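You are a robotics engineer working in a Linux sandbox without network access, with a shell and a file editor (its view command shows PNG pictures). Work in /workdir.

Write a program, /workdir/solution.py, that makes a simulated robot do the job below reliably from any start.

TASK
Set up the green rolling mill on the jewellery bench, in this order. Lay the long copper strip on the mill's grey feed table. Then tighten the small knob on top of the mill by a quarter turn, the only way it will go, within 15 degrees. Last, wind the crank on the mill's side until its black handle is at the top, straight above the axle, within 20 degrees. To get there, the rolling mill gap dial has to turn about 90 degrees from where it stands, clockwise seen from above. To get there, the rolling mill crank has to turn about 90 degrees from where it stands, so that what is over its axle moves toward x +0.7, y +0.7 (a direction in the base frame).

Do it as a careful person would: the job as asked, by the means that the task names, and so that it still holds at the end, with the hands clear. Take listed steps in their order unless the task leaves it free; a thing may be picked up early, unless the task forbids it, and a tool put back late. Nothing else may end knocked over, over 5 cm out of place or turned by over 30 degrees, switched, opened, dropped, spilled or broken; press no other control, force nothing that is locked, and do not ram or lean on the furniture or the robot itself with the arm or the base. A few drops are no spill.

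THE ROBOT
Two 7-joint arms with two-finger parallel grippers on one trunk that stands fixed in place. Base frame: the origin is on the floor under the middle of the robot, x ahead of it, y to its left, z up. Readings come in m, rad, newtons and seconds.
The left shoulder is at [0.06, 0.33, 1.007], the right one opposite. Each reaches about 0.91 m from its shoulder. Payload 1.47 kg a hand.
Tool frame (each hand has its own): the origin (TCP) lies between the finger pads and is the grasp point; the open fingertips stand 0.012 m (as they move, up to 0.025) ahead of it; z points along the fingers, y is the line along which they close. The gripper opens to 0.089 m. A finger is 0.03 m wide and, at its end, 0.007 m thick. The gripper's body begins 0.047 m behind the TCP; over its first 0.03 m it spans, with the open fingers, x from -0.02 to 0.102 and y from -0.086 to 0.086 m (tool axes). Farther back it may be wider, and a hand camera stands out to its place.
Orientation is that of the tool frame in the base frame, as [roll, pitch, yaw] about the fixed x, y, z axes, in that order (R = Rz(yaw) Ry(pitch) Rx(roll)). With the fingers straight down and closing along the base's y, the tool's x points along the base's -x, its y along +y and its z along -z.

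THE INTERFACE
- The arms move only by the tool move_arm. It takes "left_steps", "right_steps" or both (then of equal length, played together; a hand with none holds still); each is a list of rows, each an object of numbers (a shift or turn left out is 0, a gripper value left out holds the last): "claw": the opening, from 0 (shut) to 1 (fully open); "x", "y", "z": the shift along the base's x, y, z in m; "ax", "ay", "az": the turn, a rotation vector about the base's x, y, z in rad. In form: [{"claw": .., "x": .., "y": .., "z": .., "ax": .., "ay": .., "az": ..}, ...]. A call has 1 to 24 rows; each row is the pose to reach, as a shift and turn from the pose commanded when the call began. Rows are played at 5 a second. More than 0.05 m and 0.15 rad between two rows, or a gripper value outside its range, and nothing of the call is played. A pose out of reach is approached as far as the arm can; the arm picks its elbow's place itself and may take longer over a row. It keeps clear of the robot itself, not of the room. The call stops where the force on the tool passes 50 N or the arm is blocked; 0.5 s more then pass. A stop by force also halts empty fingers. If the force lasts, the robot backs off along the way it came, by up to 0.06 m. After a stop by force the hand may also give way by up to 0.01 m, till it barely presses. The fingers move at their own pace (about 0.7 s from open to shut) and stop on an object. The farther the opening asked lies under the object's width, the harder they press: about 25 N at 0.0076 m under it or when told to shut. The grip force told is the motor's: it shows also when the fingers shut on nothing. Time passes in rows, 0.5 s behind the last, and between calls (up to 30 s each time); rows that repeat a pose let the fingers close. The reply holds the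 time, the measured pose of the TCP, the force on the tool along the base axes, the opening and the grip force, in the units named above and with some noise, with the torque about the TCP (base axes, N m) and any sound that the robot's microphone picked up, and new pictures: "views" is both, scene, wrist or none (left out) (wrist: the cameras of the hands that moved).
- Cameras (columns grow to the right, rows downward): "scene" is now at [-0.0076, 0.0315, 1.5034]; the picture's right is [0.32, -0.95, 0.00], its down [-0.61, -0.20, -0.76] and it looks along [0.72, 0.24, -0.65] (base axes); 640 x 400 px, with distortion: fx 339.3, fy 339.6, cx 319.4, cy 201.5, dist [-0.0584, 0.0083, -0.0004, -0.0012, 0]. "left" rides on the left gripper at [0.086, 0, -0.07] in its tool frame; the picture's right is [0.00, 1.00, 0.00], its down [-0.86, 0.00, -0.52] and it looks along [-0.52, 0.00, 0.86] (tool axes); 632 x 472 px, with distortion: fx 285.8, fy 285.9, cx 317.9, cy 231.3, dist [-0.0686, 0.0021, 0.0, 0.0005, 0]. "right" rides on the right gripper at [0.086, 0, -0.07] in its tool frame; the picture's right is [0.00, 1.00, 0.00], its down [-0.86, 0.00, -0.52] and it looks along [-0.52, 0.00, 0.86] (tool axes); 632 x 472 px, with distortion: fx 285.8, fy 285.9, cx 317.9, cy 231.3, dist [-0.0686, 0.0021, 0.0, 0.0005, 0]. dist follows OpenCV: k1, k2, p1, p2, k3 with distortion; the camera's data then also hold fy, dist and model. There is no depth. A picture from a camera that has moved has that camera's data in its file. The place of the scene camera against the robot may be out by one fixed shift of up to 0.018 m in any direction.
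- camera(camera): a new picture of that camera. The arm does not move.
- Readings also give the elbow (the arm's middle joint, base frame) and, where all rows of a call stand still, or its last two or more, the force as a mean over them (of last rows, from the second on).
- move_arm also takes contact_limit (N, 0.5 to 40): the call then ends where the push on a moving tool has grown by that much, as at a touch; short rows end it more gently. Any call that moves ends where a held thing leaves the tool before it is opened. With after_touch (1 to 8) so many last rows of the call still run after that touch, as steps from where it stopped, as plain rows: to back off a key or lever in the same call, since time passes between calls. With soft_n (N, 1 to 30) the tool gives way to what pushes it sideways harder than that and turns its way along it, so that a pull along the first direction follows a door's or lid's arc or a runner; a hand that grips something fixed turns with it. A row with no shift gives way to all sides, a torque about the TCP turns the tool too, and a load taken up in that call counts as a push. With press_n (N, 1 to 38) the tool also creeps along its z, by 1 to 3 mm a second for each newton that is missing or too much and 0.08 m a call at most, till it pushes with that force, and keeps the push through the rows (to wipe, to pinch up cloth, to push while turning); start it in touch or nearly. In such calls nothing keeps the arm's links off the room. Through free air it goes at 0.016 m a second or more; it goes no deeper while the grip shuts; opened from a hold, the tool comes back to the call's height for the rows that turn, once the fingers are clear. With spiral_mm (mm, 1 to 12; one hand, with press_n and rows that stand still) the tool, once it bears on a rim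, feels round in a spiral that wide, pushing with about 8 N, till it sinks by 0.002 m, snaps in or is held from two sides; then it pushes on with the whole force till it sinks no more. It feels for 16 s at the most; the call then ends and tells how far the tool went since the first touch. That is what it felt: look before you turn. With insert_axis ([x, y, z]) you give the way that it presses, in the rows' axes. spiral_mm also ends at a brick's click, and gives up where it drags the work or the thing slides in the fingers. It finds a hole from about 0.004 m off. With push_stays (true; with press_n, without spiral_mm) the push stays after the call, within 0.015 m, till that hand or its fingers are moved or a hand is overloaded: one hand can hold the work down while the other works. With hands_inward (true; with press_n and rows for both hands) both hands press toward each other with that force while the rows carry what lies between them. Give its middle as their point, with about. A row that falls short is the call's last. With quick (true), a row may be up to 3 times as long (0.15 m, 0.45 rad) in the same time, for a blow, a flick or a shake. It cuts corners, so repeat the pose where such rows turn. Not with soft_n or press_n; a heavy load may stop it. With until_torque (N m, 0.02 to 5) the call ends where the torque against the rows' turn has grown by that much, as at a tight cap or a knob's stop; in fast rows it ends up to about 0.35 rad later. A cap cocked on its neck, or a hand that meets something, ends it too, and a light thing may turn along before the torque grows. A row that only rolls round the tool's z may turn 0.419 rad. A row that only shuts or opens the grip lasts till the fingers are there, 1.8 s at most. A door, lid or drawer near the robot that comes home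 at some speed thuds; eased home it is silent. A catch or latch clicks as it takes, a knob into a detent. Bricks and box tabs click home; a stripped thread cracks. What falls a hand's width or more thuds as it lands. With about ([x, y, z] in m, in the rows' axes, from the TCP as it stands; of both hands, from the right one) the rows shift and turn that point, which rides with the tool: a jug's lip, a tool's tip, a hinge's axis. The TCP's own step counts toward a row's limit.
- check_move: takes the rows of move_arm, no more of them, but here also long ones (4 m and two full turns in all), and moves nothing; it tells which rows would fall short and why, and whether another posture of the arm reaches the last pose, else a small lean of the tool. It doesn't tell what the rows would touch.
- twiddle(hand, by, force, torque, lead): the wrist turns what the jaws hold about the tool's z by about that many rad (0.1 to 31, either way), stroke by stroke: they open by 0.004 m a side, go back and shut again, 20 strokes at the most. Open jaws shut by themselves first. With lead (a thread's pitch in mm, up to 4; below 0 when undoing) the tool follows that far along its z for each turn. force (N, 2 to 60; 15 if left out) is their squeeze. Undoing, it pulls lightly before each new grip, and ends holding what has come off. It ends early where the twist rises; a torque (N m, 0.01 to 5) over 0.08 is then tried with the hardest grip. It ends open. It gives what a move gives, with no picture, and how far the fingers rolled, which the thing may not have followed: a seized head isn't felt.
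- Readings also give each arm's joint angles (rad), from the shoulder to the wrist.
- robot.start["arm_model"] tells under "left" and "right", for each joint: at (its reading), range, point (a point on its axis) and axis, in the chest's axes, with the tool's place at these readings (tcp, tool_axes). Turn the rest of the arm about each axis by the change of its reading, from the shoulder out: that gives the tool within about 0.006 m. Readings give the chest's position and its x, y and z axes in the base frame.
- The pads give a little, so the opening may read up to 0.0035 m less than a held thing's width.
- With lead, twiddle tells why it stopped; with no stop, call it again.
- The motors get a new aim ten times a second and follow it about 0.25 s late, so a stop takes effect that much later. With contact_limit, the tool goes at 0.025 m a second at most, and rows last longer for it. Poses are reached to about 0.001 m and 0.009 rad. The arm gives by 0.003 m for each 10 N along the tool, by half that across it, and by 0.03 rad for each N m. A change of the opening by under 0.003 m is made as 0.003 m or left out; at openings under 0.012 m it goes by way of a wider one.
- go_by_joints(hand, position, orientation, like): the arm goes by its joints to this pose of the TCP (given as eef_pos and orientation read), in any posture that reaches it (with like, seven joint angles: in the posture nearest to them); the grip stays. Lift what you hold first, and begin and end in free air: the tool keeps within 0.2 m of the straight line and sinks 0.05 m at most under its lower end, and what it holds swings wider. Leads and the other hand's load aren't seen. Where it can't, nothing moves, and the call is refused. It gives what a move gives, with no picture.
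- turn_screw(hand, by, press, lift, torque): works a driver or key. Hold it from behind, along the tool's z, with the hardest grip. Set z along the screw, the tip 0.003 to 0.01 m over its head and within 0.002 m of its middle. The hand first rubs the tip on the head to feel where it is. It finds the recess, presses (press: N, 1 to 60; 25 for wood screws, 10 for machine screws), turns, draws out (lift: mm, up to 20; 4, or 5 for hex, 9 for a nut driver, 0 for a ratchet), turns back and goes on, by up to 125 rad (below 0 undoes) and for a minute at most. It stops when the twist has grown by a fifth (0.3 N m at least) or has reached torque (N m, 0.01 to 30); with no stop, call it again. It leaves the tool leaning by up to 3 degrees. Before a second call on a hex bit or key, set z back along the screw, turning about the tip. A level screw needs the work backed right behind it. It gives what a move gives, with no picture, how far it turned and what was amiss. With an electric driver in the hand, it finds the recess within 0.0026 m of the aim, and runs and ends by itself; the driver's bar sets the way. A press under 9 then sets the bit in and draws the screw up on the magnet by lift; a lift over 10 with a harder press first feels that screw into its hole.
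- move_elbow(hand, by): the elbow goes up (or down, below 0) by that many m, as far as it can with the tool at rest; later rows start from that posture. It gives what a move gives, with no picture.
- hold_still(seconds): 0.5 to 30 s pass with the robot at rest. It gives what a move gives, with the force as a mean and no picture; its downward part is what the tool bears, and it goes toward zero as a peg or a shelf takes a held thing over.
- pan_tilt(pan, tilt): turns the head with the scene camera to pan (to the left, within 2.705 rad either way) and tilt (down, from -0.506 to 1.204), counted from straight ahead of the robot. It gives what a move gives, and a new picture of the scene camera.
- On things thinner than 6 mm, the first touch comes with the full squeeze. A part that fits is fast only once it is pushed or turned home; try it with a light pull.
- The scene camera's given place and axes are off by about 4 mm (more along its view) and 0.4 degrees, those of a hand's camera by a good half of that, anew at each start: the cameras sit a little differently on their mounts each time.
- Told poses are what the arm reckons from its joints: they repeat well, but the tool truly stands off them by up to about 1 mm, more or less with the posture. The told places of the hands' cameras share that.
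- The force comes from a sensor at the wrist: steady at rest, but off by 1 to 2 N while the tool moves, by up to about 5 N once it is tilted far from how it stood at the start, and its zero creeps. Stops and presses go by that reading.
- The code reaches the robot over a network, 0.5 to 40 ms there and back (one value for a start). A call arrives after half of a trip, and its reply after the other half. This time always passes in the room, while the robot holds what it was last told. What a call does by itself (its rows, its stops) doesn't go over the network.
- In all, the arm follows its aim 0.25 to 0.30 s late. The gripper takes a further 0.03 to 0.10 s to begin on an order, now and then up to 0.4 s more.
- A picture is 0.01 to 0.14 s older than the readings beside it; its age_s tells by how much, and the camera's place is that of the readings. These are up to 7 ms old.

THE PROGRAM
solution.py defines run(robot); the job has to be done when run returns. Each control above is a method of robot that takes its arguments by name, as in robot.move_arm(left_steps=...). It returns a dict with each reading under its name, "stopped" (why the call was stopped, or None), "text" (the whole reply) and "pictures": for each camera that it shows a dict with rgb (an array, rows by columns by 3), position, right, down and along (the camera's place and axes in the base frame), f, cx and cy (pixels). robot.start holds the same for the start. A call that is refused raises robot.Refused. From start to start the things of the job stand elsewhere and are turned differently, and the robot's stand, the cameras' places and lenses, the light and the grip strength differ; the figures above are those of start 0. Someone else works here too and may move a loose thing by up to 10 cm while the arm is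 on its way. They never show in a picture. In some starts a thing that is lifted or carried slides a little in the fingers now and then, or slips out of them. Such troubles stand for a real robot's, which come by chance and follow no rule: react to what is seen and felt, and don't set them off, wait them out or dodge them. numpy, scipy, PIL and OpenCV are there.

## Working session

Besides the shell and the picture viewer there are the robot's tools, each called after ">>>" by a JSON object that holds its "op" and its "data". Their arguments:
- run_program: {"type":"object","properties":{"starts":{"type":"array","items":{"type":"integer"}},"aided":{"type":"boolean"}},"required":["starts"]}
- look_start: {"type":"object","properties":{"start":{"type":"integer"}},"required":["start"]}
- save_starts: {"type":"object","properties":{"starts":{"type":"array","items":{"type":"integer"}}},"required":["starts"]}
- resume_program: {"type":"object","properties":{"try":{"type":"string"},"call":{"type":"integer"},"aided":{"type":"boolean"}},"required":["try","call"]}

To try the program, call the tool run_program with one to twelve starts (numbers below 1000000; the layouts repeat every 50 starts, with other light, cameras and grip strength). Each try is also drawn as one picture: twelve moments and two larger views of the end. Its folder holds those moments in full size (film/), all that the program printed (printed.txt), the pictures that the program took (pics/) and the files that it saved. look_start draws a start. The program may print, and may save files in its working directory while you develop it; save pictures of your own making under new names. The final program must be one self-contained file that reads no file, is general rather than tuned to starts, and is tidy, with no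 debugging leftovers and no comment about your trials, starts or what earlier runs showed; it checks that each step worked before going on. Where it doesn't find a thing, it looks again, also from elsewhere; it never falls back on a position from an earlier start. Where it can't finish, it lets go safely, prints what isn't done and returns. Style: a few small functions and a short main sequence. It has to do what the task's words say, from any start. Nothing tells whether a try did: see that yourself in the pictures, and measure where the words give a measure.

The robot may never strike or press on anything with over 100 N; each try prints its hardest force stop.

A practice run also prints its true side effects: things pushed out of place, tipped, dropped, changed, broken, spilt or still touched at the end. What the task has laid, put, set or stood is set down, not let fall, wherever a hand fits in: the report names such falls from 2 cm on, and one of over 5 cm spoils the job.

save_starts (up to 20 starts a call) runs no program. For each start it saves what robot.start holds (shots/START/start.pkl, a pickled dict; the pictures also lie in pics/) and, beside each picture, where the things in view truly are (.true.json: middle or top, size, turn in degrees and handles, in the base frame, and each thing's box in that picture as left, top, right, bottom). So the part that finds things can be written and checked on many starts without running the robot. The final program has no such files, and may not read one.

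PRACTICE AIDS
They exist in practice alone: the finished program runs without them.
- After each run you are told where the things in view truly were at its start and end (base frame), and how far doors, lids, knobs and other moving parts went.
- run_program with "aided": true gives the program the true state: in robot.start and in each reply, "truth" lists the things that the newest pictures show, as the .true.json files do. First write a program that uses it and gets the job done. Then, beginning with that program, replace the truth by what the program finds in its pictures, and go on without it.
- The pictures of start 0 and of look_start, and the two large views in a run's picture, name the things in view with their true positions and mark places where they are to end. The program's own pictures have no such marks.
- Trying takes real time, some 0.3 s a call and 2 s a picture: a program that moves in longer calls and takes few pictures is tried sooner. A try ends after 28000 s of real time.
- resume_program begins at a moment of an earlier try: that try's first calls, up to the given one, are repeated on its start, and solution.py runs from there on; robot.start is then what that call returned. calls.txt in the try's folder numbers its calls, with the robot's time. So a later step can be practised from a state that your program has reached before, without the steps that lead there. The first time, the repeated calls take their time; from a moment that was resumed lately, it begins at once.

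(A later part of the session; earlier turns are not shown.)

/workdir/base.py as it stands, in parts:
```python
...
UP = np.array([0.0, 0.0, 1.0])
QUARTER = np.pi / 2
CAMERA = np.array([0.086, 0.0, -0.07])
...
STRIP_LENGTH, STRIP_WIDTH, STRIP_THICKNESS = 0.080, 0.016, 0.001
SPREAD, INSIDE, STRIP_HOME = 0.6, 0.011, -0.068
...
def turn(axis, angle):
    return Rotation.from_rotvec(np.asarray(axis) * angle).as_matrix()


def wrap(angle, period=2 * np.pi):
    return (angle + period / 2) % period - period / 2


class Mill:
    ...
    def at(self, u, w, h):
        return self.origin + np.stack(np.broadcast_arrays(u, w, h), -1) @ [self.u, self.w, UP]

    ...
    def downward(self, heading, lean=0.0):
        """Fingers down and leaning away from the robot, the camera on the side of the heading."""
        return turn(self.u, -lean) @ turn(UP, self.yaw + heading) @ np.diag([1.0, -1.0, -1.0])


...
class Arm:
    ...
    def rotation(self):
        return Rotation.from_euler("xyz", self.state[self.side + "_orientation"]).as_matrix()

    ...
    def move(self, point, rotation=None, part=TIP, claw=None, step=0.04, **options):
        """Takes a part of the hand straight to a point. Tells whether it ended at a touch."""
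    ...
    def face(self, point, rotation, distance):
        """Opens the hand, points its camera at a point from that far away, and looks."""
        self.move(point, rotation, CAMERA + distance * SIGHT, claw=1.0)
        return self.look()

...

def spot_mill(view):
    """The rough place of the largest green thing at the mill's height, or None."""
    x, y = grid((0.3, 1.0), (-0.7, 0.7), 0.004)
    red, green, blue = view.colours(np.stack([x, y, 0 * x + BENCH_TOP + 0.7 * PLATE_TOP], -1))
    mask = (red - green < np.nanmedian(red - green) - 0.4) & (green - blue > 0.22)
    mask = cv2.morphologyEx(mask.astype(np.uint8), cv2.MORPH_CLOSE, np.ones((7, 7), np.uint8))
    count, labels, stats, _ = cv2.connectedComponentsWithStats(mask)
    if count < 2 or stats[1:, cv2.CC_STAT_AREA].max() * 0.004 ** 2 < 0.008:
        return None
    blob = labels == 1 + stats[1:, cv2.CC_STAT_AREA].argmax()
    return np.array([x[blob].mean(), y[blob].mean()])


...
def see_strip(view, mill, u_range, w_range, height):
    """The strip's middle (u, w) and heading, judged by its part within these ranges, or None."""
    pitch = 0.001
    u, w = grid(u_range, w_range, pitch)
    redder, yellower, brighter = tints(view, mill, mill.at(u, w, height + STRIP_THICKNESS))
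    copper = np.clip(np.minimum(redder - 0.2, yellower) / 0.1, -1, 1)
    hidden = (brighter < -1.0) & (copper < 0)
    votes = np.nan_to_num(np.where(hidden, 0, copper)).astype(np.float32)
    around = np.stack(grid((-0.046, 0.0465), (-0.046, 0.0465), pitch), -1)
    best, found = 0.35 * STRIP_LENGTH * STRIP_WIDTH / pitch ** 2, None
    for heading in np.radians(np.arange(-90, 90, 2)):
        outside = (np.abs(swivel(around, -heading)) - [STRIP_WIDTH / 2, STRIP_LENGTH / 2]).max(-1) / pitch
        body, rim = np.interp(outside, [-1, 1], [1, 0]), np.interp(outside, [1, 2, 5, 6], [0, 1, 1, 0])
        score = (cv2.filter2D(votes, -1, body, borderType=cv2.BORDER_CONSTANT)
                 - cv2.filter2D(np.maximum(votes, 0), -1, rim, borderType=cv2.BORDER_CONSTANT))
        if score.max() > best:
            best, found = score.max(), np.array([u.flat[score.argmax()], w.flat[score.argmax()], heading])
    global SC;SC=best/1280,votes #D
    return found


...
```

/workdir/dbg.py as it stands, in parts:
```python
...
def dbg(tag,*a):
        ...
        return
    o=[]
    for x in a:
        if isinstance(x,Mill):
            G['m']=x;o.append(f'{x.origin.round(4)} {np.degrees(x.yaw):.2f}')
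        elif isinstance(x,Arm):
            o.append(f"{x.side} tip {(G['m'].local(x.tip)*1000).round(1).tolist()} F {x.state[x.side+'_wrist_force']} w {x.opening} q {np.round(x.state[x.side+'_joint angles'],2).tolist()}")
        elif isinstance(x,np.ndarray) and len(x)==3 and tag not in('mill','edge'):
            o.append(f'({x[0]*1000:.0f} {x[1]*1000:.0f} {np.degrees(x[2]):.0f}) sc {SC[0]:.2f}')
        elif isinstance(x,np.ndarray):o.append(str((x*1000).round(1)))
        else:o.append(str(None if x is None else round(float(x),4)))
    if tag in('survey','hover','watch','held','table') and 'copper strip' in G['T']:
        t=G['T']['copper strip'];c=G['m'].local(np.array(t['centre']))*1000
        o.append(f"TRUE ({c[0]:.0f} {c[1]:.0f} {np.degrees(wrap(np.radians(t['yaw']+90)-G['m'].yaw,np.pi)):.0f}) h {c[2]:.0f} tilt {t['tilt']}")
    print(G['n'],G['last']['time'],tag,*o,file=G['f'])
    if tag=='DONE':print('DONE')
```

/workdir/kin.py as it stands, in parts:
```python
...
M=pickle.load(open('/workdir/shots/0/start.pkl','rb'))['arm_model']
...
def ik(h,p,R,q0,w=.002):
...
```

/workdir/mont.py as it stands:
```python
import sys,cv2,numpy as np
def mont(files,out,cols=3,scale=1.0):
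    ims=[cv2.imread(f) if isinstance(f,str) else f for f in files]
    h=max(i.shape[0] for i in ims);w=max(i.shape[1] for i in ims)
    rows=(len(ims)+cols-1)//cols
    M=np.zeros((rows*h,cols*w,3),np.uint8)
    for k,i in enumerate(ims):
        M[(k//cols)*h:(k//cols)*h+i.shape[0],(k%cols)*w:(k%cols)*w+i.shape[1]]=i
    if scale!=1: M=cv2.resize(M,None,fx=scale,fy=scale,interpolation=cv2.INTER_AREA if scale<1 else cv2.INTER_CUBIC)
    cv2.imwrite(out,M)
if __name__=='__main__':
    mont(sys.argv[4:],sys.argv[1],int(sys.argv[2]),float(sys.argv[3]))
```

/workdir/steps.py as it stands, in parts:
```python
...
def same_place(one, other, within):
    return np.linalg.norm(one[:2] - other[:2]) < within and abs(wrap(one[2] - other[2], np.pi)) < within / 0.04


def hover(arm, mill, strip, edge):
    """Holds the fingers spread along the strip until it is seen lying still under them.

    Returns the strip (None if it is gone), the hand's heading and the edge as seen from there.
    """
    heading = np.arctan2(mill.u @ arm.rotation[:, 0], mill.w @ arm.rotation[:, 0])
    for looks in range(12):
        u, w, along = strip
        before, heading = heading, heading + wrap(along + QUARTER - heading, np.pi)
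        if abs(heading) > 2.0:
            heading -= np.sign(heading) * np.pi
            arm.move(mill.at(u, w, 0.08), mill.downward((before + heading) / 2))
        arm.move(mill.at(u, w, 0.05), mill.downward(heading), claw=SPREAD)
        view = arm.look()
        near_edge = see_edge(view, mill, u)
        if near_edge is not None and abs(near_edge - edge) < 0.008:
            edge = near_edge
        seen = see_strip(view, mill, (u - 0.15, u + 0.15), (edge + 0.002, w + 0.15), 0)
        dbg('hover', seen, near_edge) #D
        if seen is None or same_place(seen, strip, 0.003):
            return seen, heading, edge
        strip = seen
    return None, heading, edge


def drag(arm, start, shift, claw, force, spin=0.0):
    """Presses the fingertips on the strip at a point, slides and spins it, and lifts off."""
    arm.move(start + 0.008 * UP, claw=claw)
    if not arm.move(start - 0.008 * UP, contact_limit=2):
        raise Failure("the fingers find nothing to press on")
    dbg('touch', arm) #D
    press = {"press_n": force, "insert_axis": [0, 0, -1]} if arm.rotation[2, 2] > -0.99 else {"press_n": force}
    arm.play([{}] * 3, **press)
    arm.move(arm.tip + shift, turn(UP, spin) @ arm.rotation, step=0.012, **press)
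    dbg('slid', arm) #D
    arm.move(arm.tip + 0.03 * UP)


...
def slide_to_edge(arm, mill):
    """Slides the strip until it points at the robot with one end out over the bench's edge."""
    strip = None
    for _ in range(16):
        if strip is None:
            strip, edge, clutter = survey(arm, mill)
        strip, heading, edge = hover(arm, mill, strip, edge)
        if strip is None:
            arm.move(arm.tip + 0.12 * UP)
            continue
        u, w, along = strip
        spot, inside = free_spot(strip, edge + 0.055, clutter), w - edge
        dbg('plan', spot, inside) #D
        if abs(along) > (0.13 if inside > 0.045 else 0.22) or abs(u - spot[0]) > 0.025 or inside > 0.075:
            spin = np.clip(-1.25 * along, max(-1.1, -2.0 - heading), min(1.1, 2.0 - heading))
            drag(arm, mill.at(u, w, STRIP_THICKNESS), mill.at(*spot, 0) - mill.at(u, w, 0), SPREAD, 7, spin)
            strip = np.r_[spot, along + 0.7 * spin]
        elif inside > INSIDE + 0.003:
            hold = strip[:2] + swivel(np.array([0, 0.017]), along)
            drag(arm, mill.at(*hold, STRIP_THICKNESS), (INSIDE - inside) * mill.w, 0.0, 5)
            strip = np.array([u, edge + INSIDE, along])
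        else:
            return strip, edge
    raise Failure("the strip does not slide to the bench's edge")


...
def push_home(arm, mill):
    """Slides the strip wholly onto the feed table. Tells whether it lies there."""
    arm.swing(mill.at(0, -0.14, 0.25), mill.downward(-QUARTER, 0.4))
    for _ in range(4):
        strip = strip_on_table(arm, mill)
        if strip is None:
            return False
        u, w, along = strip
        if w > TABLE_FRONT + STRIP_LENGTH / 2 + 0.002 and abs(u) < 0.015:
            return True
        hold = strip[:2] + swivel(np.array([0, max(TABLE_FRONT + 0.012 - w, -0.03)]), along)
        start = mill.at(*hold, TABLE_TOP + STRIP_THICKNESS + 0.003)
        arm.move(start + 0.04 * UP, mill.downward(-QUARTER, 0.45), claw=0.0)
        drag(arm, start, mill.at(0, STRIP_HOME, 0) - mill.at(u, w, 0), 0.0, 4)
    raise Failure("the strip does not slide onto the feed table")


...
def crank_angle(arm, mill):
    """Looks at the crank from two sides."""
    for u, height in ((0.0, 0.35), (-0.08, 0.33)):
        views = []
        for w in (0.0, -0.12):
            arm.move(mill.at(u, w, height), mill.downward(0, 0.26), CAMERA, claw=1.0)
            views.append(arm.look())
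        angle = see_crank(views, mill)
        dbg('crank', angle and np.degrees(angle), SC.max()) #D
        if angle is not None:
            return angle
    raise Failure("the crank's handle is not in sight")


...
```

```bash
cd /workdir && for s in 5 3; do cut -c1-190 runs/014_start$s/log.txt; echo; done
```

```text
10 15.2 mill [0.7283 0.2749 0.86  ] 44.64 [-3.1  0.7  2.7]
13 17.6 survey (550 20 80) sc 0.95 -0.1405 TRUE (551 18 79) h 1 tilt 0
15 21.7 hover None -0.1401 TRUE (551 18 79) h 1 tilt 0
19 26.7 survey (549 20 80) sc 0.95 -0.1406 TRUE (551 18 79) h 1 tilt 0
21 30.9 hover None -0.1407 TRUE (551 18 79) h 1 tilt 0
25 37.2 survey (550 20 80) sc 0.95 -0.1407 TRUE (551 18 79) h 1 tilt 0
27 41.2 hover (661 -7 -84) sc 0.48 -0.1402 TRUE (551 18 79) h 1 tilt 0
29 43.1 hover (552 17 80) sc 0.88 -0.1417 TRUE (551 18 79) h 1 tilt 0
31 44.9 hover None -0.1399 TRUE (551 18 79) h 1 tilt 0
35 49.5 survey (550 20 80) sc 0.97 -0.1409 TRUE (551 18 79) h 1 tilt 0
37 53.6 hover None -0.1399 TRUE (551 18 79) h 1 tilt 0
41 60.1 survey (549 20 80) sc 0.95 -0.1408 TRUE (551 18 79) h 1 tilt 0
43 64.0 hover (661 -6 -84) sc 0.42 -0.1403 TRUE (551 18 79) h 1 tilt 0
45 65.9 hover (551 16 80) sc 0.88 -0.1417 TRUE (551 18 79) h 1 tilt 0
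47 67.8 hover (662 -7 -86) sc 0.43 -0.1396 TRUE (551 18 79) h 1 tilt 0
49 69.6 hover (551 16 80) sc 0.89 -0.1416 TRUE (551 18 79) h 1 tilt 0
51 71.4 hover None -0.1402 TRUE (551 18 79) h 1 tilt 0
55 76.2 survey (550 20 80) sc 0.98 -0.1408 TRUE (551 18 79) h 1 tilt 0
57 80.2 hover None -0.1399 TRUE (551 18 79) h 1 tilt 0
61 85.0 survey (550 20 80) sc 0.97 -0.1408 TRUE (551 18 79) h 1 tilt 0
63 89.1 hover None -0.1408 TRUE (551 18 79) h 1 tilt 0
67 94.2 survey (549 20 80) sc 0.97 -0.141 TRUE (551 18 79) h 1 tilt 0
69 98.2 hover (662 -6 -88) sc 0.38 -0.14 TRUE (551 18 79) h 1 tilt 0
71 100.0 hover (552 17 80) sc 0.89 -0.1409 TRUE (551 18 79) h 1 tilt 0
73 101.8 hover None -0.1402 TRUE (551 18 79) h 1 tilt 0
77 106.6 survey (550 20 80) sc 0.95 -0.1406 TRUE (551 18 79) h 1 tilt 0
79 110.8 hover None -0.1397 TRUE (551 18 79) h 1 tilt 0
83 115.6 survey (549 20 80) sc 0.96 -0.1408 TRUE (551 18 79) h 1 tilt 0
85 119.6 hover None -0.1399 TRUE (551 18 79) h 1 tilt 0
89 124.5 survey (549 20 80) sc 0.95 -0.1408 TRUE (551 18 79) h 1 tilt 0
91 128.8 hover None -0.1405 TRUE (551 18 79) h 1 tilt 0
95 133.8 survey (549 20 80) sc 0.96 -0.1405 TRUE (551 18 79) h 1 tilt 0
97 137.8 hover None -0.1404 TRUE (551 18 79) h 1 tilt 0
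101 142.7 survey (550 20 80) sc 0.95 -0.1406 TRUE (551 18 79) h 1 tilt 0
103 147.5 hover None -0.1407 TRUE (551 18 79) h 1 tilt 0
107 153.8 survey (550 20 80) sc 0.97 -0.1407 TRUE (551 18 79) h 1 tilt 0
109 158.7 hover None -0.1401 TRUE (551 18 79) h 1 tilt 0
113 165.1 survey (550 20 80) sc 0.96 -0.1406 TRUE (551 18 79) h 1 tilt 0
115 169.3 hover None -0.1404 TRUE (551 18 79) h 1 tilt 0
119 174.9 survey (550 20 80) sc 0.95 -0.1408 TRUE (551 18 79) h 1 tilt 0
121 179.0 hover None -0.1406 TRUE (551 18 79) h 1 tilt 0

10 14.8 mill [ 0.6605 -0.2695  0.86  ] 0.15 [-2.6 -0.   4.3]
14 21.6 survey (395 37 -10) sc 0.88 -0.1374 TRUE (393 34 -9) h 1 tilt 0
16 25.5 hover (394 37 -8) sc 0.96 None TRUE (393 34 -9) h 1 tilt 0
16 25.5 plan [330.  -82.4] 0.174
18 29.3 touch left tip [394.3, 37.3, -1.4] F [0.2, 0.2, 0.7] w 0.0528 q [0.29, 0.79, 0.03, 1.13, -0.02, 1.22, -1.42]
20 33.4 slid left tip [331.0, -79.1, -1.9] F [2.3, 0.7, 6.2] w 0.0536 q [0.44, 0.46, 0.04, 1.68, -0.03, 0.99, -1.07]
23 35.0 hover (336 -57 0) sc 0.97 -0.1377 TRUE (336 -60 -0) h 1 tilt 0
25 36.4 hover (337 -58 0) sc 0.92 -0.1376 TRUE (336 -60 -0) h 1 tilt 0
25 36.4 plan [325.  -82.6] 0.08
27 39.2 touch left tip [337.0, -57.9, -1.1] F [0.5, -0.5, 0.3] w 0.0528 q [0.41, 0.52, 0.05, 1.58, -0.03, 1.04, -1.1]
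29 41.5 slid left tip [325.1, -79.8, -1.8] F [2.7, 0.8, 6.0] w 0.0536 q [0.44, 0.47, 0.06, 1.67, -0.04, 1.0, -1.06]
32 43.1 hover (326 -75 0) sc 0.93 -0.1384 TRUE (325 -79 -0) h 1 tilt 0
34 44.4 hover (325 -76 0) sc 0.92 -0.1379 TRUE (325 -79 -0) h 1 tilt 0
34 44.4 plan [325.  -82.9] 0.062
36 47.1 touch left tip [324.9, -58.5, 0.7] F [0.8, 0.2, 1.2] w 0.0 q [0.42, 0.53, 0.07, 1.55, -0.04, 1.06, -1.08]
38 49.8 slid left tip [325.2, -107.6, 0.6] F [2.2, 0.6, 5.4] w 0.0 q [0.43, 0.38, 0.09, 1.78, -0.04, 0.97, -1.03]
41 51.9 hover (326 -120 0) sc 0.68 -0.1376 TRUE (325 -123 1) h 1 tilt 0
43 53.2 hover (325 -120 0) sc 0.67 -0.1378 TRUE (325 -123 1) h 1 tilt 0
43 53.2 plan [325.  -82.8] 0.018
45 56.5 touch left tip [325.3, -103.0, 0.7] F [0.4, -0.1, 0.7] w 0.0 q [0.42, 0.41, 0.1, 1.75, -0.04, 1.0, -1.04]
47 58.3 slid left tip [325.1, -107.9, 0.6] F [1.5, -0.1, 3.7] w 0.0 q [0.42, 0.39, 0.1, 1.78, -0.04, 0.98, -1.03]
50 60.3 hover (325 -125 0) sc 0.61 -0.1378 TRUE (325 -128 1) h 1 tilt 0
50 60.3 plan [325.  -82.8] 0.013
56 72.7 edge right tip [336.1, -152.3, 1.6] F [0.2, -0.3, 0.3] w 0.0269 q [0.54, 0.45, 0.02, 2.44, 2.72, 1.33, 1.67] [ 327.5 -140.1    1.6]
58 73.4 watch (327 -130 0) sc 0.49 TRUE (325 -128 1) h 1 tilt 0
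59 74.7 grip right tip [336.4, -154.3, 1.6] F [1.2, -0.3, -0.4] w 0.001 q [0.54, 0.44, 0.02, 2.44, 2.72, 1.33, 1.66]
62 76.6 held (327 -99 0) sc 0.51 right tip [336.1, -124.4, 40.6] F [1.4, -0.7, -0.4] w 0.001 q [0.52, 0.37, 0.01, 2.38, 2.68, 1.21, 1.74] TRUE (324 -98 1) h 41 tilt 0
63 79.0 carry right tip [159.3, -127.9, 39.2] F [0.9, -0.5, -0.3] w 0.001 q [0.23, 0.26, -0.2, 2.58, 2.2, 1.44, 1.84]
64 80.4 carry right tip [108.0, -142.4, 98.3] F [1.2, -0.1, -0.5] w 0.001 q [0.15, 0.02, -0.28, 2.66, 2.0, 1.37, 1.99]
65 81.7 carry right tip [11.7, -142.5, 98.1] F [1.2, -0.4, -0.5] w 0.001 q [-0.02, 0.1, -0.43, 2.58, 1.73, 1.53, 2.05]
69 83.8 edge right tip [11.9, -132.8, 87.7] F [-0.1, -1.2, -0.3] w 0.001 q [-0.02, 0.16, -0.42, 2.54, 1.76, 1.55, 2.03] [   3.3 -120.5   87.7]
71 85.5 down right tip [11.9, -134.7, 85.6] F [0.6, -0.7, 0.1] w 0.001 q [-0.02, 0.16, -0.42, 2.55, 1.75, 1.56, 2.02]
79 100.7 table (0 -109 0) sc 0.53 TRUE (-0 -109 1) h 86 tilt 0
82 104.0 touch right tip [0.1, -108.0, 87.9] F [-0.2, -1.1, 1.3] w 0.0 q [0.08, -0.21, 0.06, 2.42, -0.1, 0.48, 1.78]
84 106.5 slid right tip [0.1, -66.8, 87.6] F [-0.7, -1.3, 3.9] w 0.0 q [0.07, -0.07, 0.06, 2.29, -0.11, 0.48, 1.78]
87 108.5 table (0 -71 0) sc 0.71 TRUE (-0 -71 1) h 86 tilt 0
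90 112.9 ridge 0.0 10.9861
93 116.8 dialgrip right tip [-0.1, 0.1, 193.4] F [0.3, -0.7, 1.3] w 0.0066 q [0.17, 0.2, -0.07, 1.56, -0.02, 1.12, 0.11]
94 118.4 dial right tip [-0.5, 0.2, 193.0] F [-0.2, -1.6, 3.5] w 0.0066 q [0.26, 0.25, -0.12, 1.48, -0.15, 1.22, 0.72]
95 119.7 dial right tip [-0.6, 0.0, 193.2] F [0.7, -1.4, 3.6] w 0.0066 q [0.33, 0.37, -0.17, 1.3, -0.18, 1.39, 1.24]
96 121.2 dial right tip [-0.8, -0.4, 193.1] F [1.0, -2.2, 4.4] w 0.0066 q [0.36, 0.56, -0.25, 0.99, -0.13, 1.64, 1.71]
100 127.1 ridge -92.0 9.5016
104 129.4 crank -92.0 0.8837
108 136.3 crankgrip right tip [-160.7, -31.5, 47.5] F [2.9, -0.9, 0.3] w 0.0224 q [1.96, -0.22, -2.02, 2.42, 0.64, -0.22, 0.75]
110 138.7 wind right tip [-160.7, -33.5, 55.7] F [-4.4, -1.7, -5.2] w 0.0245 q [1.99, -0.15, -2.05, 2.41, 0.67, -0.16, 0.76]
111 139.8 wind right tip [-160.8, -27.7, 71.2] F [-7.3, -0.2, -2.5] w 0.0245 q [2.0, -0.11, -2.08, 2.39, 0.67, -0.1, 0.78]
112 141.0 wind right tip [-161.2, -18.2, 81.2] F [-6.6, -0.5, -2.2] w 0.0245 q [2.06, -0.11, -2.14, 2.36, 0.63, -0.08, 0.82]
113 141.9 wind right tip [-161.1, -9.4, 87.9] F [-5.5, -1.2, -1.7] w 0.0241 q [2.17, -0.11, -2.27, 2.33, 0.54, -0.06, 0.9]
114 142.8 wind right tip [-160.7, 1.1, 92.4] F [-5.3, -0.8, -1.8] w 0.0241 q [2.33, -0.12, -2.44, 2.3, 0.4, -0.04, 1.04]
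115 144.0 wind right tip [-161.0, 12.8, 93.6] F [-5.1, -1.2, -2.2] w 0.0241 q [2.45, -0.14, -2.58, 2.26, 0.28, -0.02, 1.14]
122 153.0 crank None 0.5553
126 155.9 crank None 0.4324
```

```bash
cd /workdir && ls runs/014_start5/pics/*.png | sed -n 8,14p; ls runs/014_start3/pics/*.png | tail -5;  python3 mont.py v/a.png 4 0.78 $(ls runs/014_start5/pics/*.png | sed -n '8,9p;13,14p') $(ls runs/014_start3/pics/*.png | tail -4)
```

```text
runs/014_start5/pics/015_left.png
runs/014_start5/pics/018_left.png
runs/014_start5/pics/023_left.png
runs/014_start5/pics/025_left.png
runs/014_start5/pics/030_left.png
runs/014_start5/pics/033_left.png
runs/014_start5/pics/035_left.png
runs/014_start3/pics/124_right.png
runs/014_start3/pics/143_right.png
runs/014_start3/pics/145_right.png
runs/014_start3/pics/147_right.png
runs/014_start3/pics/149_right.png
```

View /workdir/v/a.png

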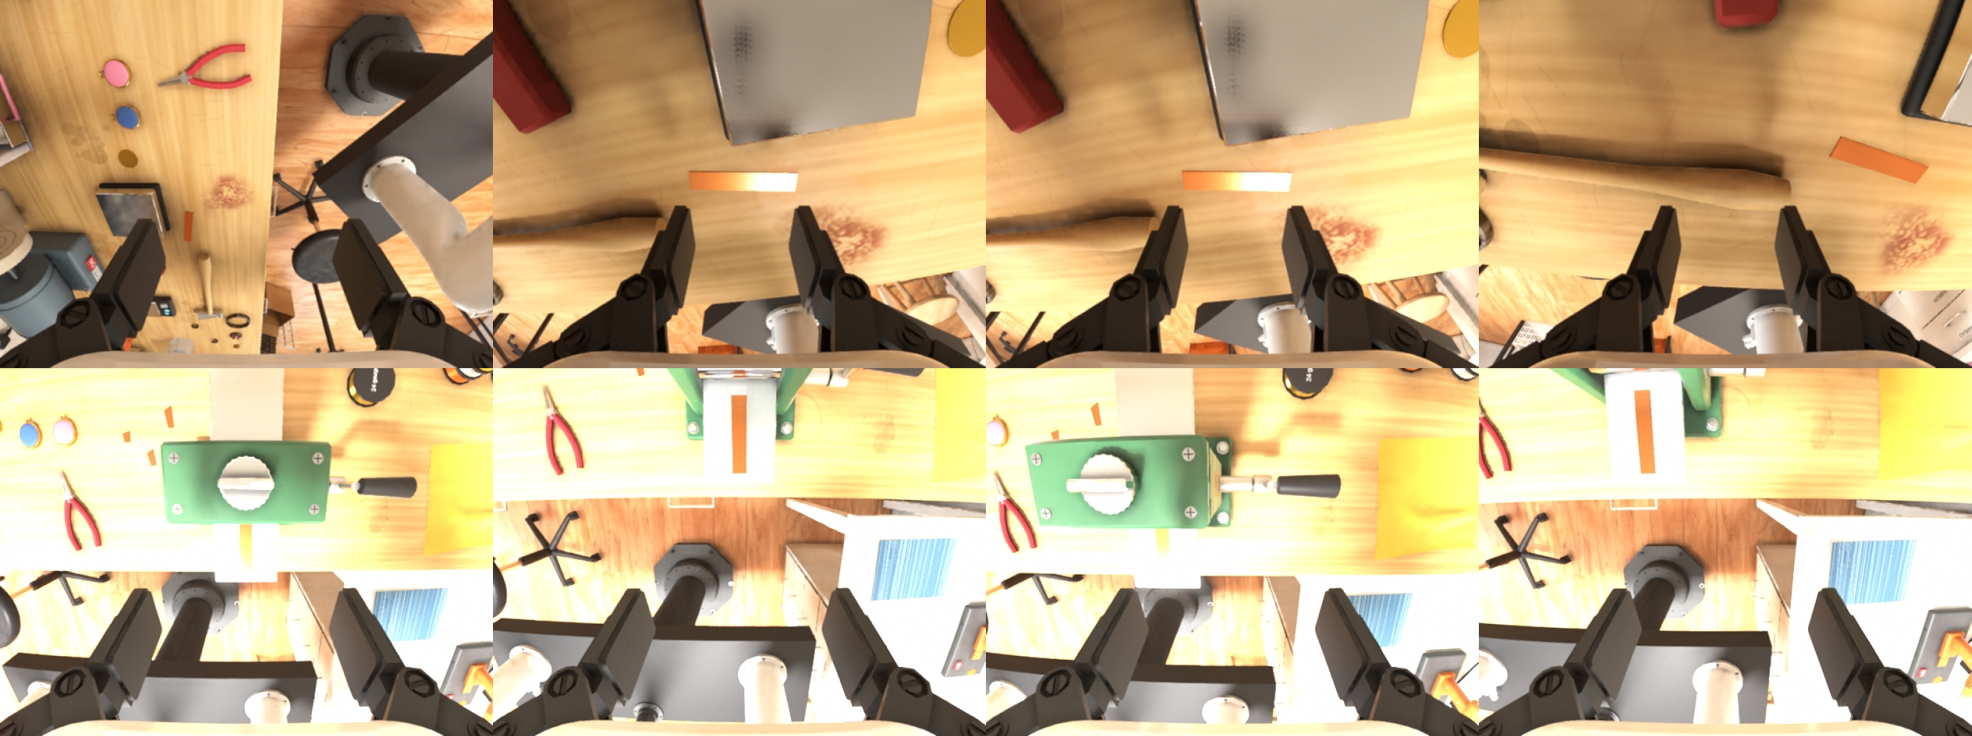

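```bash
cd /workdir && python3 - <<'E'
s=open('base.py').read()
s=s.replace('''    best, found = 0.35 * STRIP_LENGTH * STRIP_WIDTH / pitch ** 2, None
''','''    best, found = 0.3 * STRIP_LENGTH * STRIP_WIDTH / pitch ** 2, None
''')
s=s.replace('''        score = (cv2.filter2D(votes, -1, body, borderType=cv2.BORDER_CONSTANT)
                 - cv2.filter2D(np.maximum(votes, 0), -1, rim, borderType=cv2.BORDER_CONSTANT))
        if score.max() > best:
            best, found = score.max(), np.array([u.flat[score.argmax()], w.flat[score.argmax()], heading])
    global SC;SC=best/1280,votes #D
    return found
''','''        score = total(votes, body) - total(np.maximum(votes, 0), rim)
        if score.max() > best:
            best, cell = score.max(), score.argmax()
            found, visible = np.array([u.flat[cell], w.flat[cell], heading]), total(votes != 0, body).flat[cell]
    global SC;SC=best/1280,votes,found is not None and best/visible #D
    return found if found is not None and best > 0.6 * visible else None
''')
s=s.replace('''def spot_mill''','''def total(image, kernel):
    return cv2.filter2D(image.astype(np.float32), -1, kernel, borderType=cv2.BORDER_CONSTANT)


def spot_mill''')
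s=s.replace("np.nan_to_num(np.where(hidden, 0, copper)).astype(np.float32)","np.nan_to_num(np.where(hidden, 0, copper))")
open('base.py','w').write(s)
s=open('steps.py').read()
a=s.index('def hover');b=s.index('def drag')
s=s[:a]+'''def look_closely(arm, mill, strip, edge):
    """Follows the strip with the camera until it is seen lying still. None if it is lost."""
    for looks in range(10):
        u, w, _ = strip
        view = arm.face(mill.at(u, w, 0), mill.downward(-QUARTER), 0.19)
        seen = see_strip(view, mill, (u - 0.12, u + 0.12), (max(edge + 0.002, w - 0.14), w + 0.14), 0)
        dbg('hover', seen) #D
        if seen is None or looks and same_place(seen, strip, 0.003):
            return seen
        strip = seen
    return None


'''+s[b:]
s=s.replace('''        strip, heading, edge = hover(arm, mill, strip, edge)
''','''        strip = look_closely(arm, mill, strip, edge)
''')
s=s.replace('''        dbg('plan', spot, inside) #D
''','''        heading = wrap(along - QUARTER + 0.43, np.pi) - 0.43
        dbg('plan', spot, inside) #D
''')
s=s.replace('''            spin = np.clip(-1.25 * along, max(-1.1, -2.0 - heading), min(1.1, 2.0 - heading))
            drag(arm, mill.at(u, w, STRIP_THICKNESS), mill.at(*spot, 0) - mill.at(u, w, 0), SPREAD, 7, spin)
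''','''            spin = np.clip(-1.25 * along, -1.1, min(1.1, 1.48 - heading))
            drag(arm, mill.at(u, w, STRIP_THICKNESS), mill.downward(heading), SPREAD,
                 mill.at(*spot, 0) - mill.at(u, w, 0), spin)
''')
s=s.replace('''            drag(arm, mill.at(*hold, STRIP_THICKNESS), (INSIDE - inside) * mill.w, 0.0, 5)
''','''            drag(arm, mill.at(*hold, STRIP_THICKNESS), mill.downward(heading), 0.0, (INSIDE - inside) * mill.w)
''')
s=s.replace('''def drag(arm, start, shift, claw, force, spin=0.0):
    """Presses the fingertips on the strip at a point, slides and spins it, and lifts off."""
    arm.move(start + 0.008 * UP, claw=claw)
''','''def drag(arm, start, rotation, claw, shift, spin=0.0):
    """Presses the fingertips on the strip at a point, slides and spins it, and lifts off."""
    arm.move(start + 0.05 * UP, rotation, claw=claw)
    arm.move(start + 0.009 * UP)
''')
s=s.replace('''    press = {"press_n": force, "insert_axis": [0, 0, -1]} if arm.rotation[2, 2] > -0.99 else {"press_n": force}
''','''    press = {"press_n": 7 if claw else 5, "insert_axis": [0, 0, -1]}
''')
s=s.replace("turn(UP, spin) @ arm.rotation, step=0.012","turn(UP, spin) @ rotation, step=0.012").replace("arm.move(arm.tip + 0.03 * UP)","arm.move(arm.tip + 0.045 * UP)")
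s=s.replace('''        arm.move(start + 0.04 * UP, mill.downward(-QUARTER, 0.45), claw=0.0)
        drag(arm, start, mill.at(0, STRIP_HOME, 0) - mill.at(u, w, 0), 0.0, 4)
''','''        drag(arm, start, mill.downward(-QUARTER, 0.45), 0.0, mill.at(0, STRIP_HOME, 0) - mill.at(u, w, 0))
''')
s=s.replace('''        for w in (0.0, -0.12):
            arm.move(mill.at(u, w, height), mill.downward(0, 0.26), CAMERA, claw=1.0)
''','''        for w, lean in ((-0.01, 0.35), (-0.12, 0.6)):
            arm.move(mill.at(u, w, height), mill.downward(0, lean), CAMERA, claw=1.0)
''')
open('steps.py','w').write(s)
s=open('dbg.py').read()
s=s.replace("sc {SC[0]:.2f}","sc {SC[0]:.2f}/{SC[2]:.2f}")
open('dbg.py','w').write(s)
E
cat base.py steps.py dbg.py > solution.py; python3 -c "
from kin import *
print(M['left']['range'])
for name,h in (('vertical',0),):
  for z in (.885,.97):
    ok=[]
    for r in np.arange(.16,.8,.01):
        q,e=ik('left',np.array([.06+r,.33,z]),np.diag([1.,-1,-1]),[0,0,0,2,0,1.2,0])
        if e<.001: ok.append(round(r,2))
    print(z,ok[0],ok[-1])
"
```

```text
[[-3.05433, 3.05433], [-2.02458, 2.05949], [-3.05433, 3.05433], [-0.05236, 3.15905], [-3.05433, 3.05433], [-1.65806, 3.10669], [-3.05433, 3.05433]]
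0.885 0.16 0.71
0.97 0.16 0.69
```

>>> {"op": "run_program", "data": {"starts": [5,0,14], "aided": true}}

```text
start 5: the program ran to its end; ended at 224 s after 177 calls; force stops 0; side effects: none; picture: runs/015_start5/film.png
truly, at the start (base frame, m): copper strip middle [0.354, 0.679, 0.861], turned -146.0 degrees; rolling mill feed table top [0.682, 0.229, 0.945], turned -45.0 degrees; rolling mill gap dial middle [0.728, 0.276, 1.047], turned to 0.0 degrees (shut 0.0, open 210.0); rolling mill crank middle [0.804, 0.157, 0.922], turned to 90.0 degrees (shut 0.0, open 360.0)
truly, at the end (base frame, m): copper strip middle [0.68, 0.226, 0.946], turned 135.0 degrees; rolling mill feed table top [0.682, 0.229, 0.945], turned -45.0 degrees; rolling mill gap dial middle [0.728, 0.276, 1.047], turned to 88.2 degrees (shut 0.0, open 210.0); rolling mill crank middle [0.825, 0.178, 0.953], turned to 177.8 degrees (shut 0.0, open 360.0); thread tension dial middle [0.277, -0.843, 0.998], turned to 90.0 degrees (shut 0.0, open 180.0); sewing machine start button middle [0.281, -0.847, 0.95], slid to -0.0 (shut 0.0, open 0.002)
truly, parts that move: rolling mill gap dial turns from 0 (shut) to 210 (open) degrees: 0 at the start, 0 to 88.2 on the way, 88.2 at the end; rolling mill crank turns from 0 (shut) to 360 (open) degrees: 90 at the start, 89.6 to 177.8 on the way, 177.8 at the end; upper roller bearings slides from 0 (shut) to 1 (open) mm: -0.2 at the start, -0.2 to 0.1 on the way, 0.1 at the end; upper mill roller turns from 0 (shut) to 360 (open) degrees: 30 at the start, 29.9 to 59.3 on the way, 59.3 at the end; lower mill roller turns from 0 (shut) to 360 (open) degrees: -30 at the start, -59.3 to -29.9 on the way, -59.3 at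 the end; nylon jaw pliers jaw turns from 0 (shut) to 24 (open) degrees: 0 at the start, 0 to 0 on the way, 0 at the end; bangle drawer slides from 0 (shut) to 332 (open) mm: 0 at the start, 0 to 0 on the way, 0 at the end; work lamp switch slides from 0 (shut) to 2 (open) mm: -0 at the start, -0 to -0 on the way, -0 at the end
DONE

start 0: the program ran to its end; ended at 176 s after 139 calls; force stops 0; side effects: none; picture: runs/015_start0/film.png
truly, at the start (base frame, m): copper strip middle [0.217, 0.498, 0.861], turned -131.0 degrees; rolling mill feed table top [0.576, 0.194, 0.945], turned -45.0 degrees; rolling mill gap dial middle [0.622, 0.24, 1.047], turned to 0.0 degrees (shut 0.0, open 210.0); rolling mill crank middle [0.698, 0.121, 0.922], turned to 90.0 degrees (shut 0.0, open 360.0)
truly, at the end (base frame, m): copper strip middle [0.573, 0.189, 0.946], turned -50.0 degrees; rolling mill feed table top [0.576, 0.194, 0.945], turned -45.0 degrees; rolling mill gap dial middle [0.622, 0.24, 1.047], turned to 90.0 degrees (shut 0.0, open 210.0); rolling mill crank middle [0.719, 0.143, 0.953], turned to 178.6 degrees (shut 0.0, open 360.0); steel bench block middle [0.347, 0.672, 0.875], turned -45.0 degrees; thread tension dial middle [0.171, -0.878, 0.998], turned to 90.0 degrees (shut 0.0, open 180.0); brass blank middle [0.41, 0.594, 0.861], turned 45.0 degrees; nylon jaw pliers middle [0.392, 0.413, 0.865], turned 57.0 degrees; resin pendant middle [0.446, 0.53, 0.863], turned -45.0 degrees
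truly, parts that move: rolling mill gap dial turns from 0 (shut) to 210 (open) degrees: 0 at the start, 0 to 90 on the way, 90 at the end; rolling mill crank turns from 0 (shut) to 360 (open) degrees: 90 at the start, 90 to 178.6 on the way, 178.6 at the end; upper roller bearings slides from 0 (shut) to 1 (open) mm: -0.2 at the start, -0.2 to 0.1 on the way, 0.1 at the end; upper mill roller turns from 0 (shut) to 360 (open) degrees: 30 at the start, 30 to 59.5 on the way, 59.5 at the end; lower mill roller turns from 0 (shut) to 360 (open) degrees: -30 at the start, -59.5 to -30 on the way, -59.5 at the end; nylon jaw pliers jaw turns from 0 (shut) to 24 (open) degrees: 0 at the start, 0 to 0 on the way, 0 at the end; bangle drawer slides from 0 (shut) to 332 (open) mm: 0 at the start, 0 to 0 on the way, 0 at the end; coil winder crank turns from 0 (shut) to 360 (open) degrees: -0 at the start, -0 to -0 on the way, -0 at the end
DONE

start 14: the program ran to its end; ended at 159 s after 121 calls; force stops 0; side effects: none; picture: runs/015_start14/film.png
truly, at the start (base frame, m): copper strip middle [0.513, 0.292, 0.861], turned 88.0 degrees; rolling mill feed table top [0.494, -0.27, 0.945], turned -90.0 degrees; rolling mill gap dial middle [0.56, -0.27, 1.047], turned to 0.0 degrees (shut 0.0, open 210.0); rolling mill crank middle [0.529, -0.407, 0.922], turned to 90.0 degrees (shut 0.0, open 360.0)
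truly, at the end (base frame, m): copper strip middle [0.492, -0.27, 0.946], turned 93.0 degrees; rolling mill feed table top [0.494, -0.27, 0.945], turned -90.0 degrees; rolling mill gap dial middle [0.56, -0.27, 1.047], turned to 90.4 degrees (shut 0.0, open 210.0); rolling mill crank middle [0.56, -0.407, 0.953], turned to 179.5 degrees (shut 0.0, open 360.0)
truly, parts that move: rolling mill gap dial turns from 0 (shut) to 210 (open) degrees: 0 at the start, 0 to 90.4 on the way, 90.4 at the end; rolling mill crank turns from 0 (shut) to 360 (open) degrees: 90 at the start, 89.9 to 179.5 on the way, 179.5 at the end; upper roller bearings slides from 0 (shut) to 1 (open) mm: -0.2 at the start, -0.2 to 0.1 on the way, 0.1 at the end; upper mill roller turns from 0 (shut) to 360 (open) degrees: 30 at the start, 30 to 59.8 on the way, 59.8 at the end; lower mill roller turns from 0 (shut) to 360 (open) degrees: -30 at the start, -59.8 to -30 on the way, -59.8 at the end; nylon jaw pliers jaw turns from 0 (shut) to 24 (open) degrees: 0 at the start, 0 to 0 on the way, 0 at the end; bangle drawer slides from 0 (shut) to 332 (open) mm: 0 at the start, 0 to 0 on the way, 0 at the end; work lamp switch slides from 0 (shut) to 2 (open) mm: -0 at the start, -0 to -0 on the way, -0 at the end
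DONE
```

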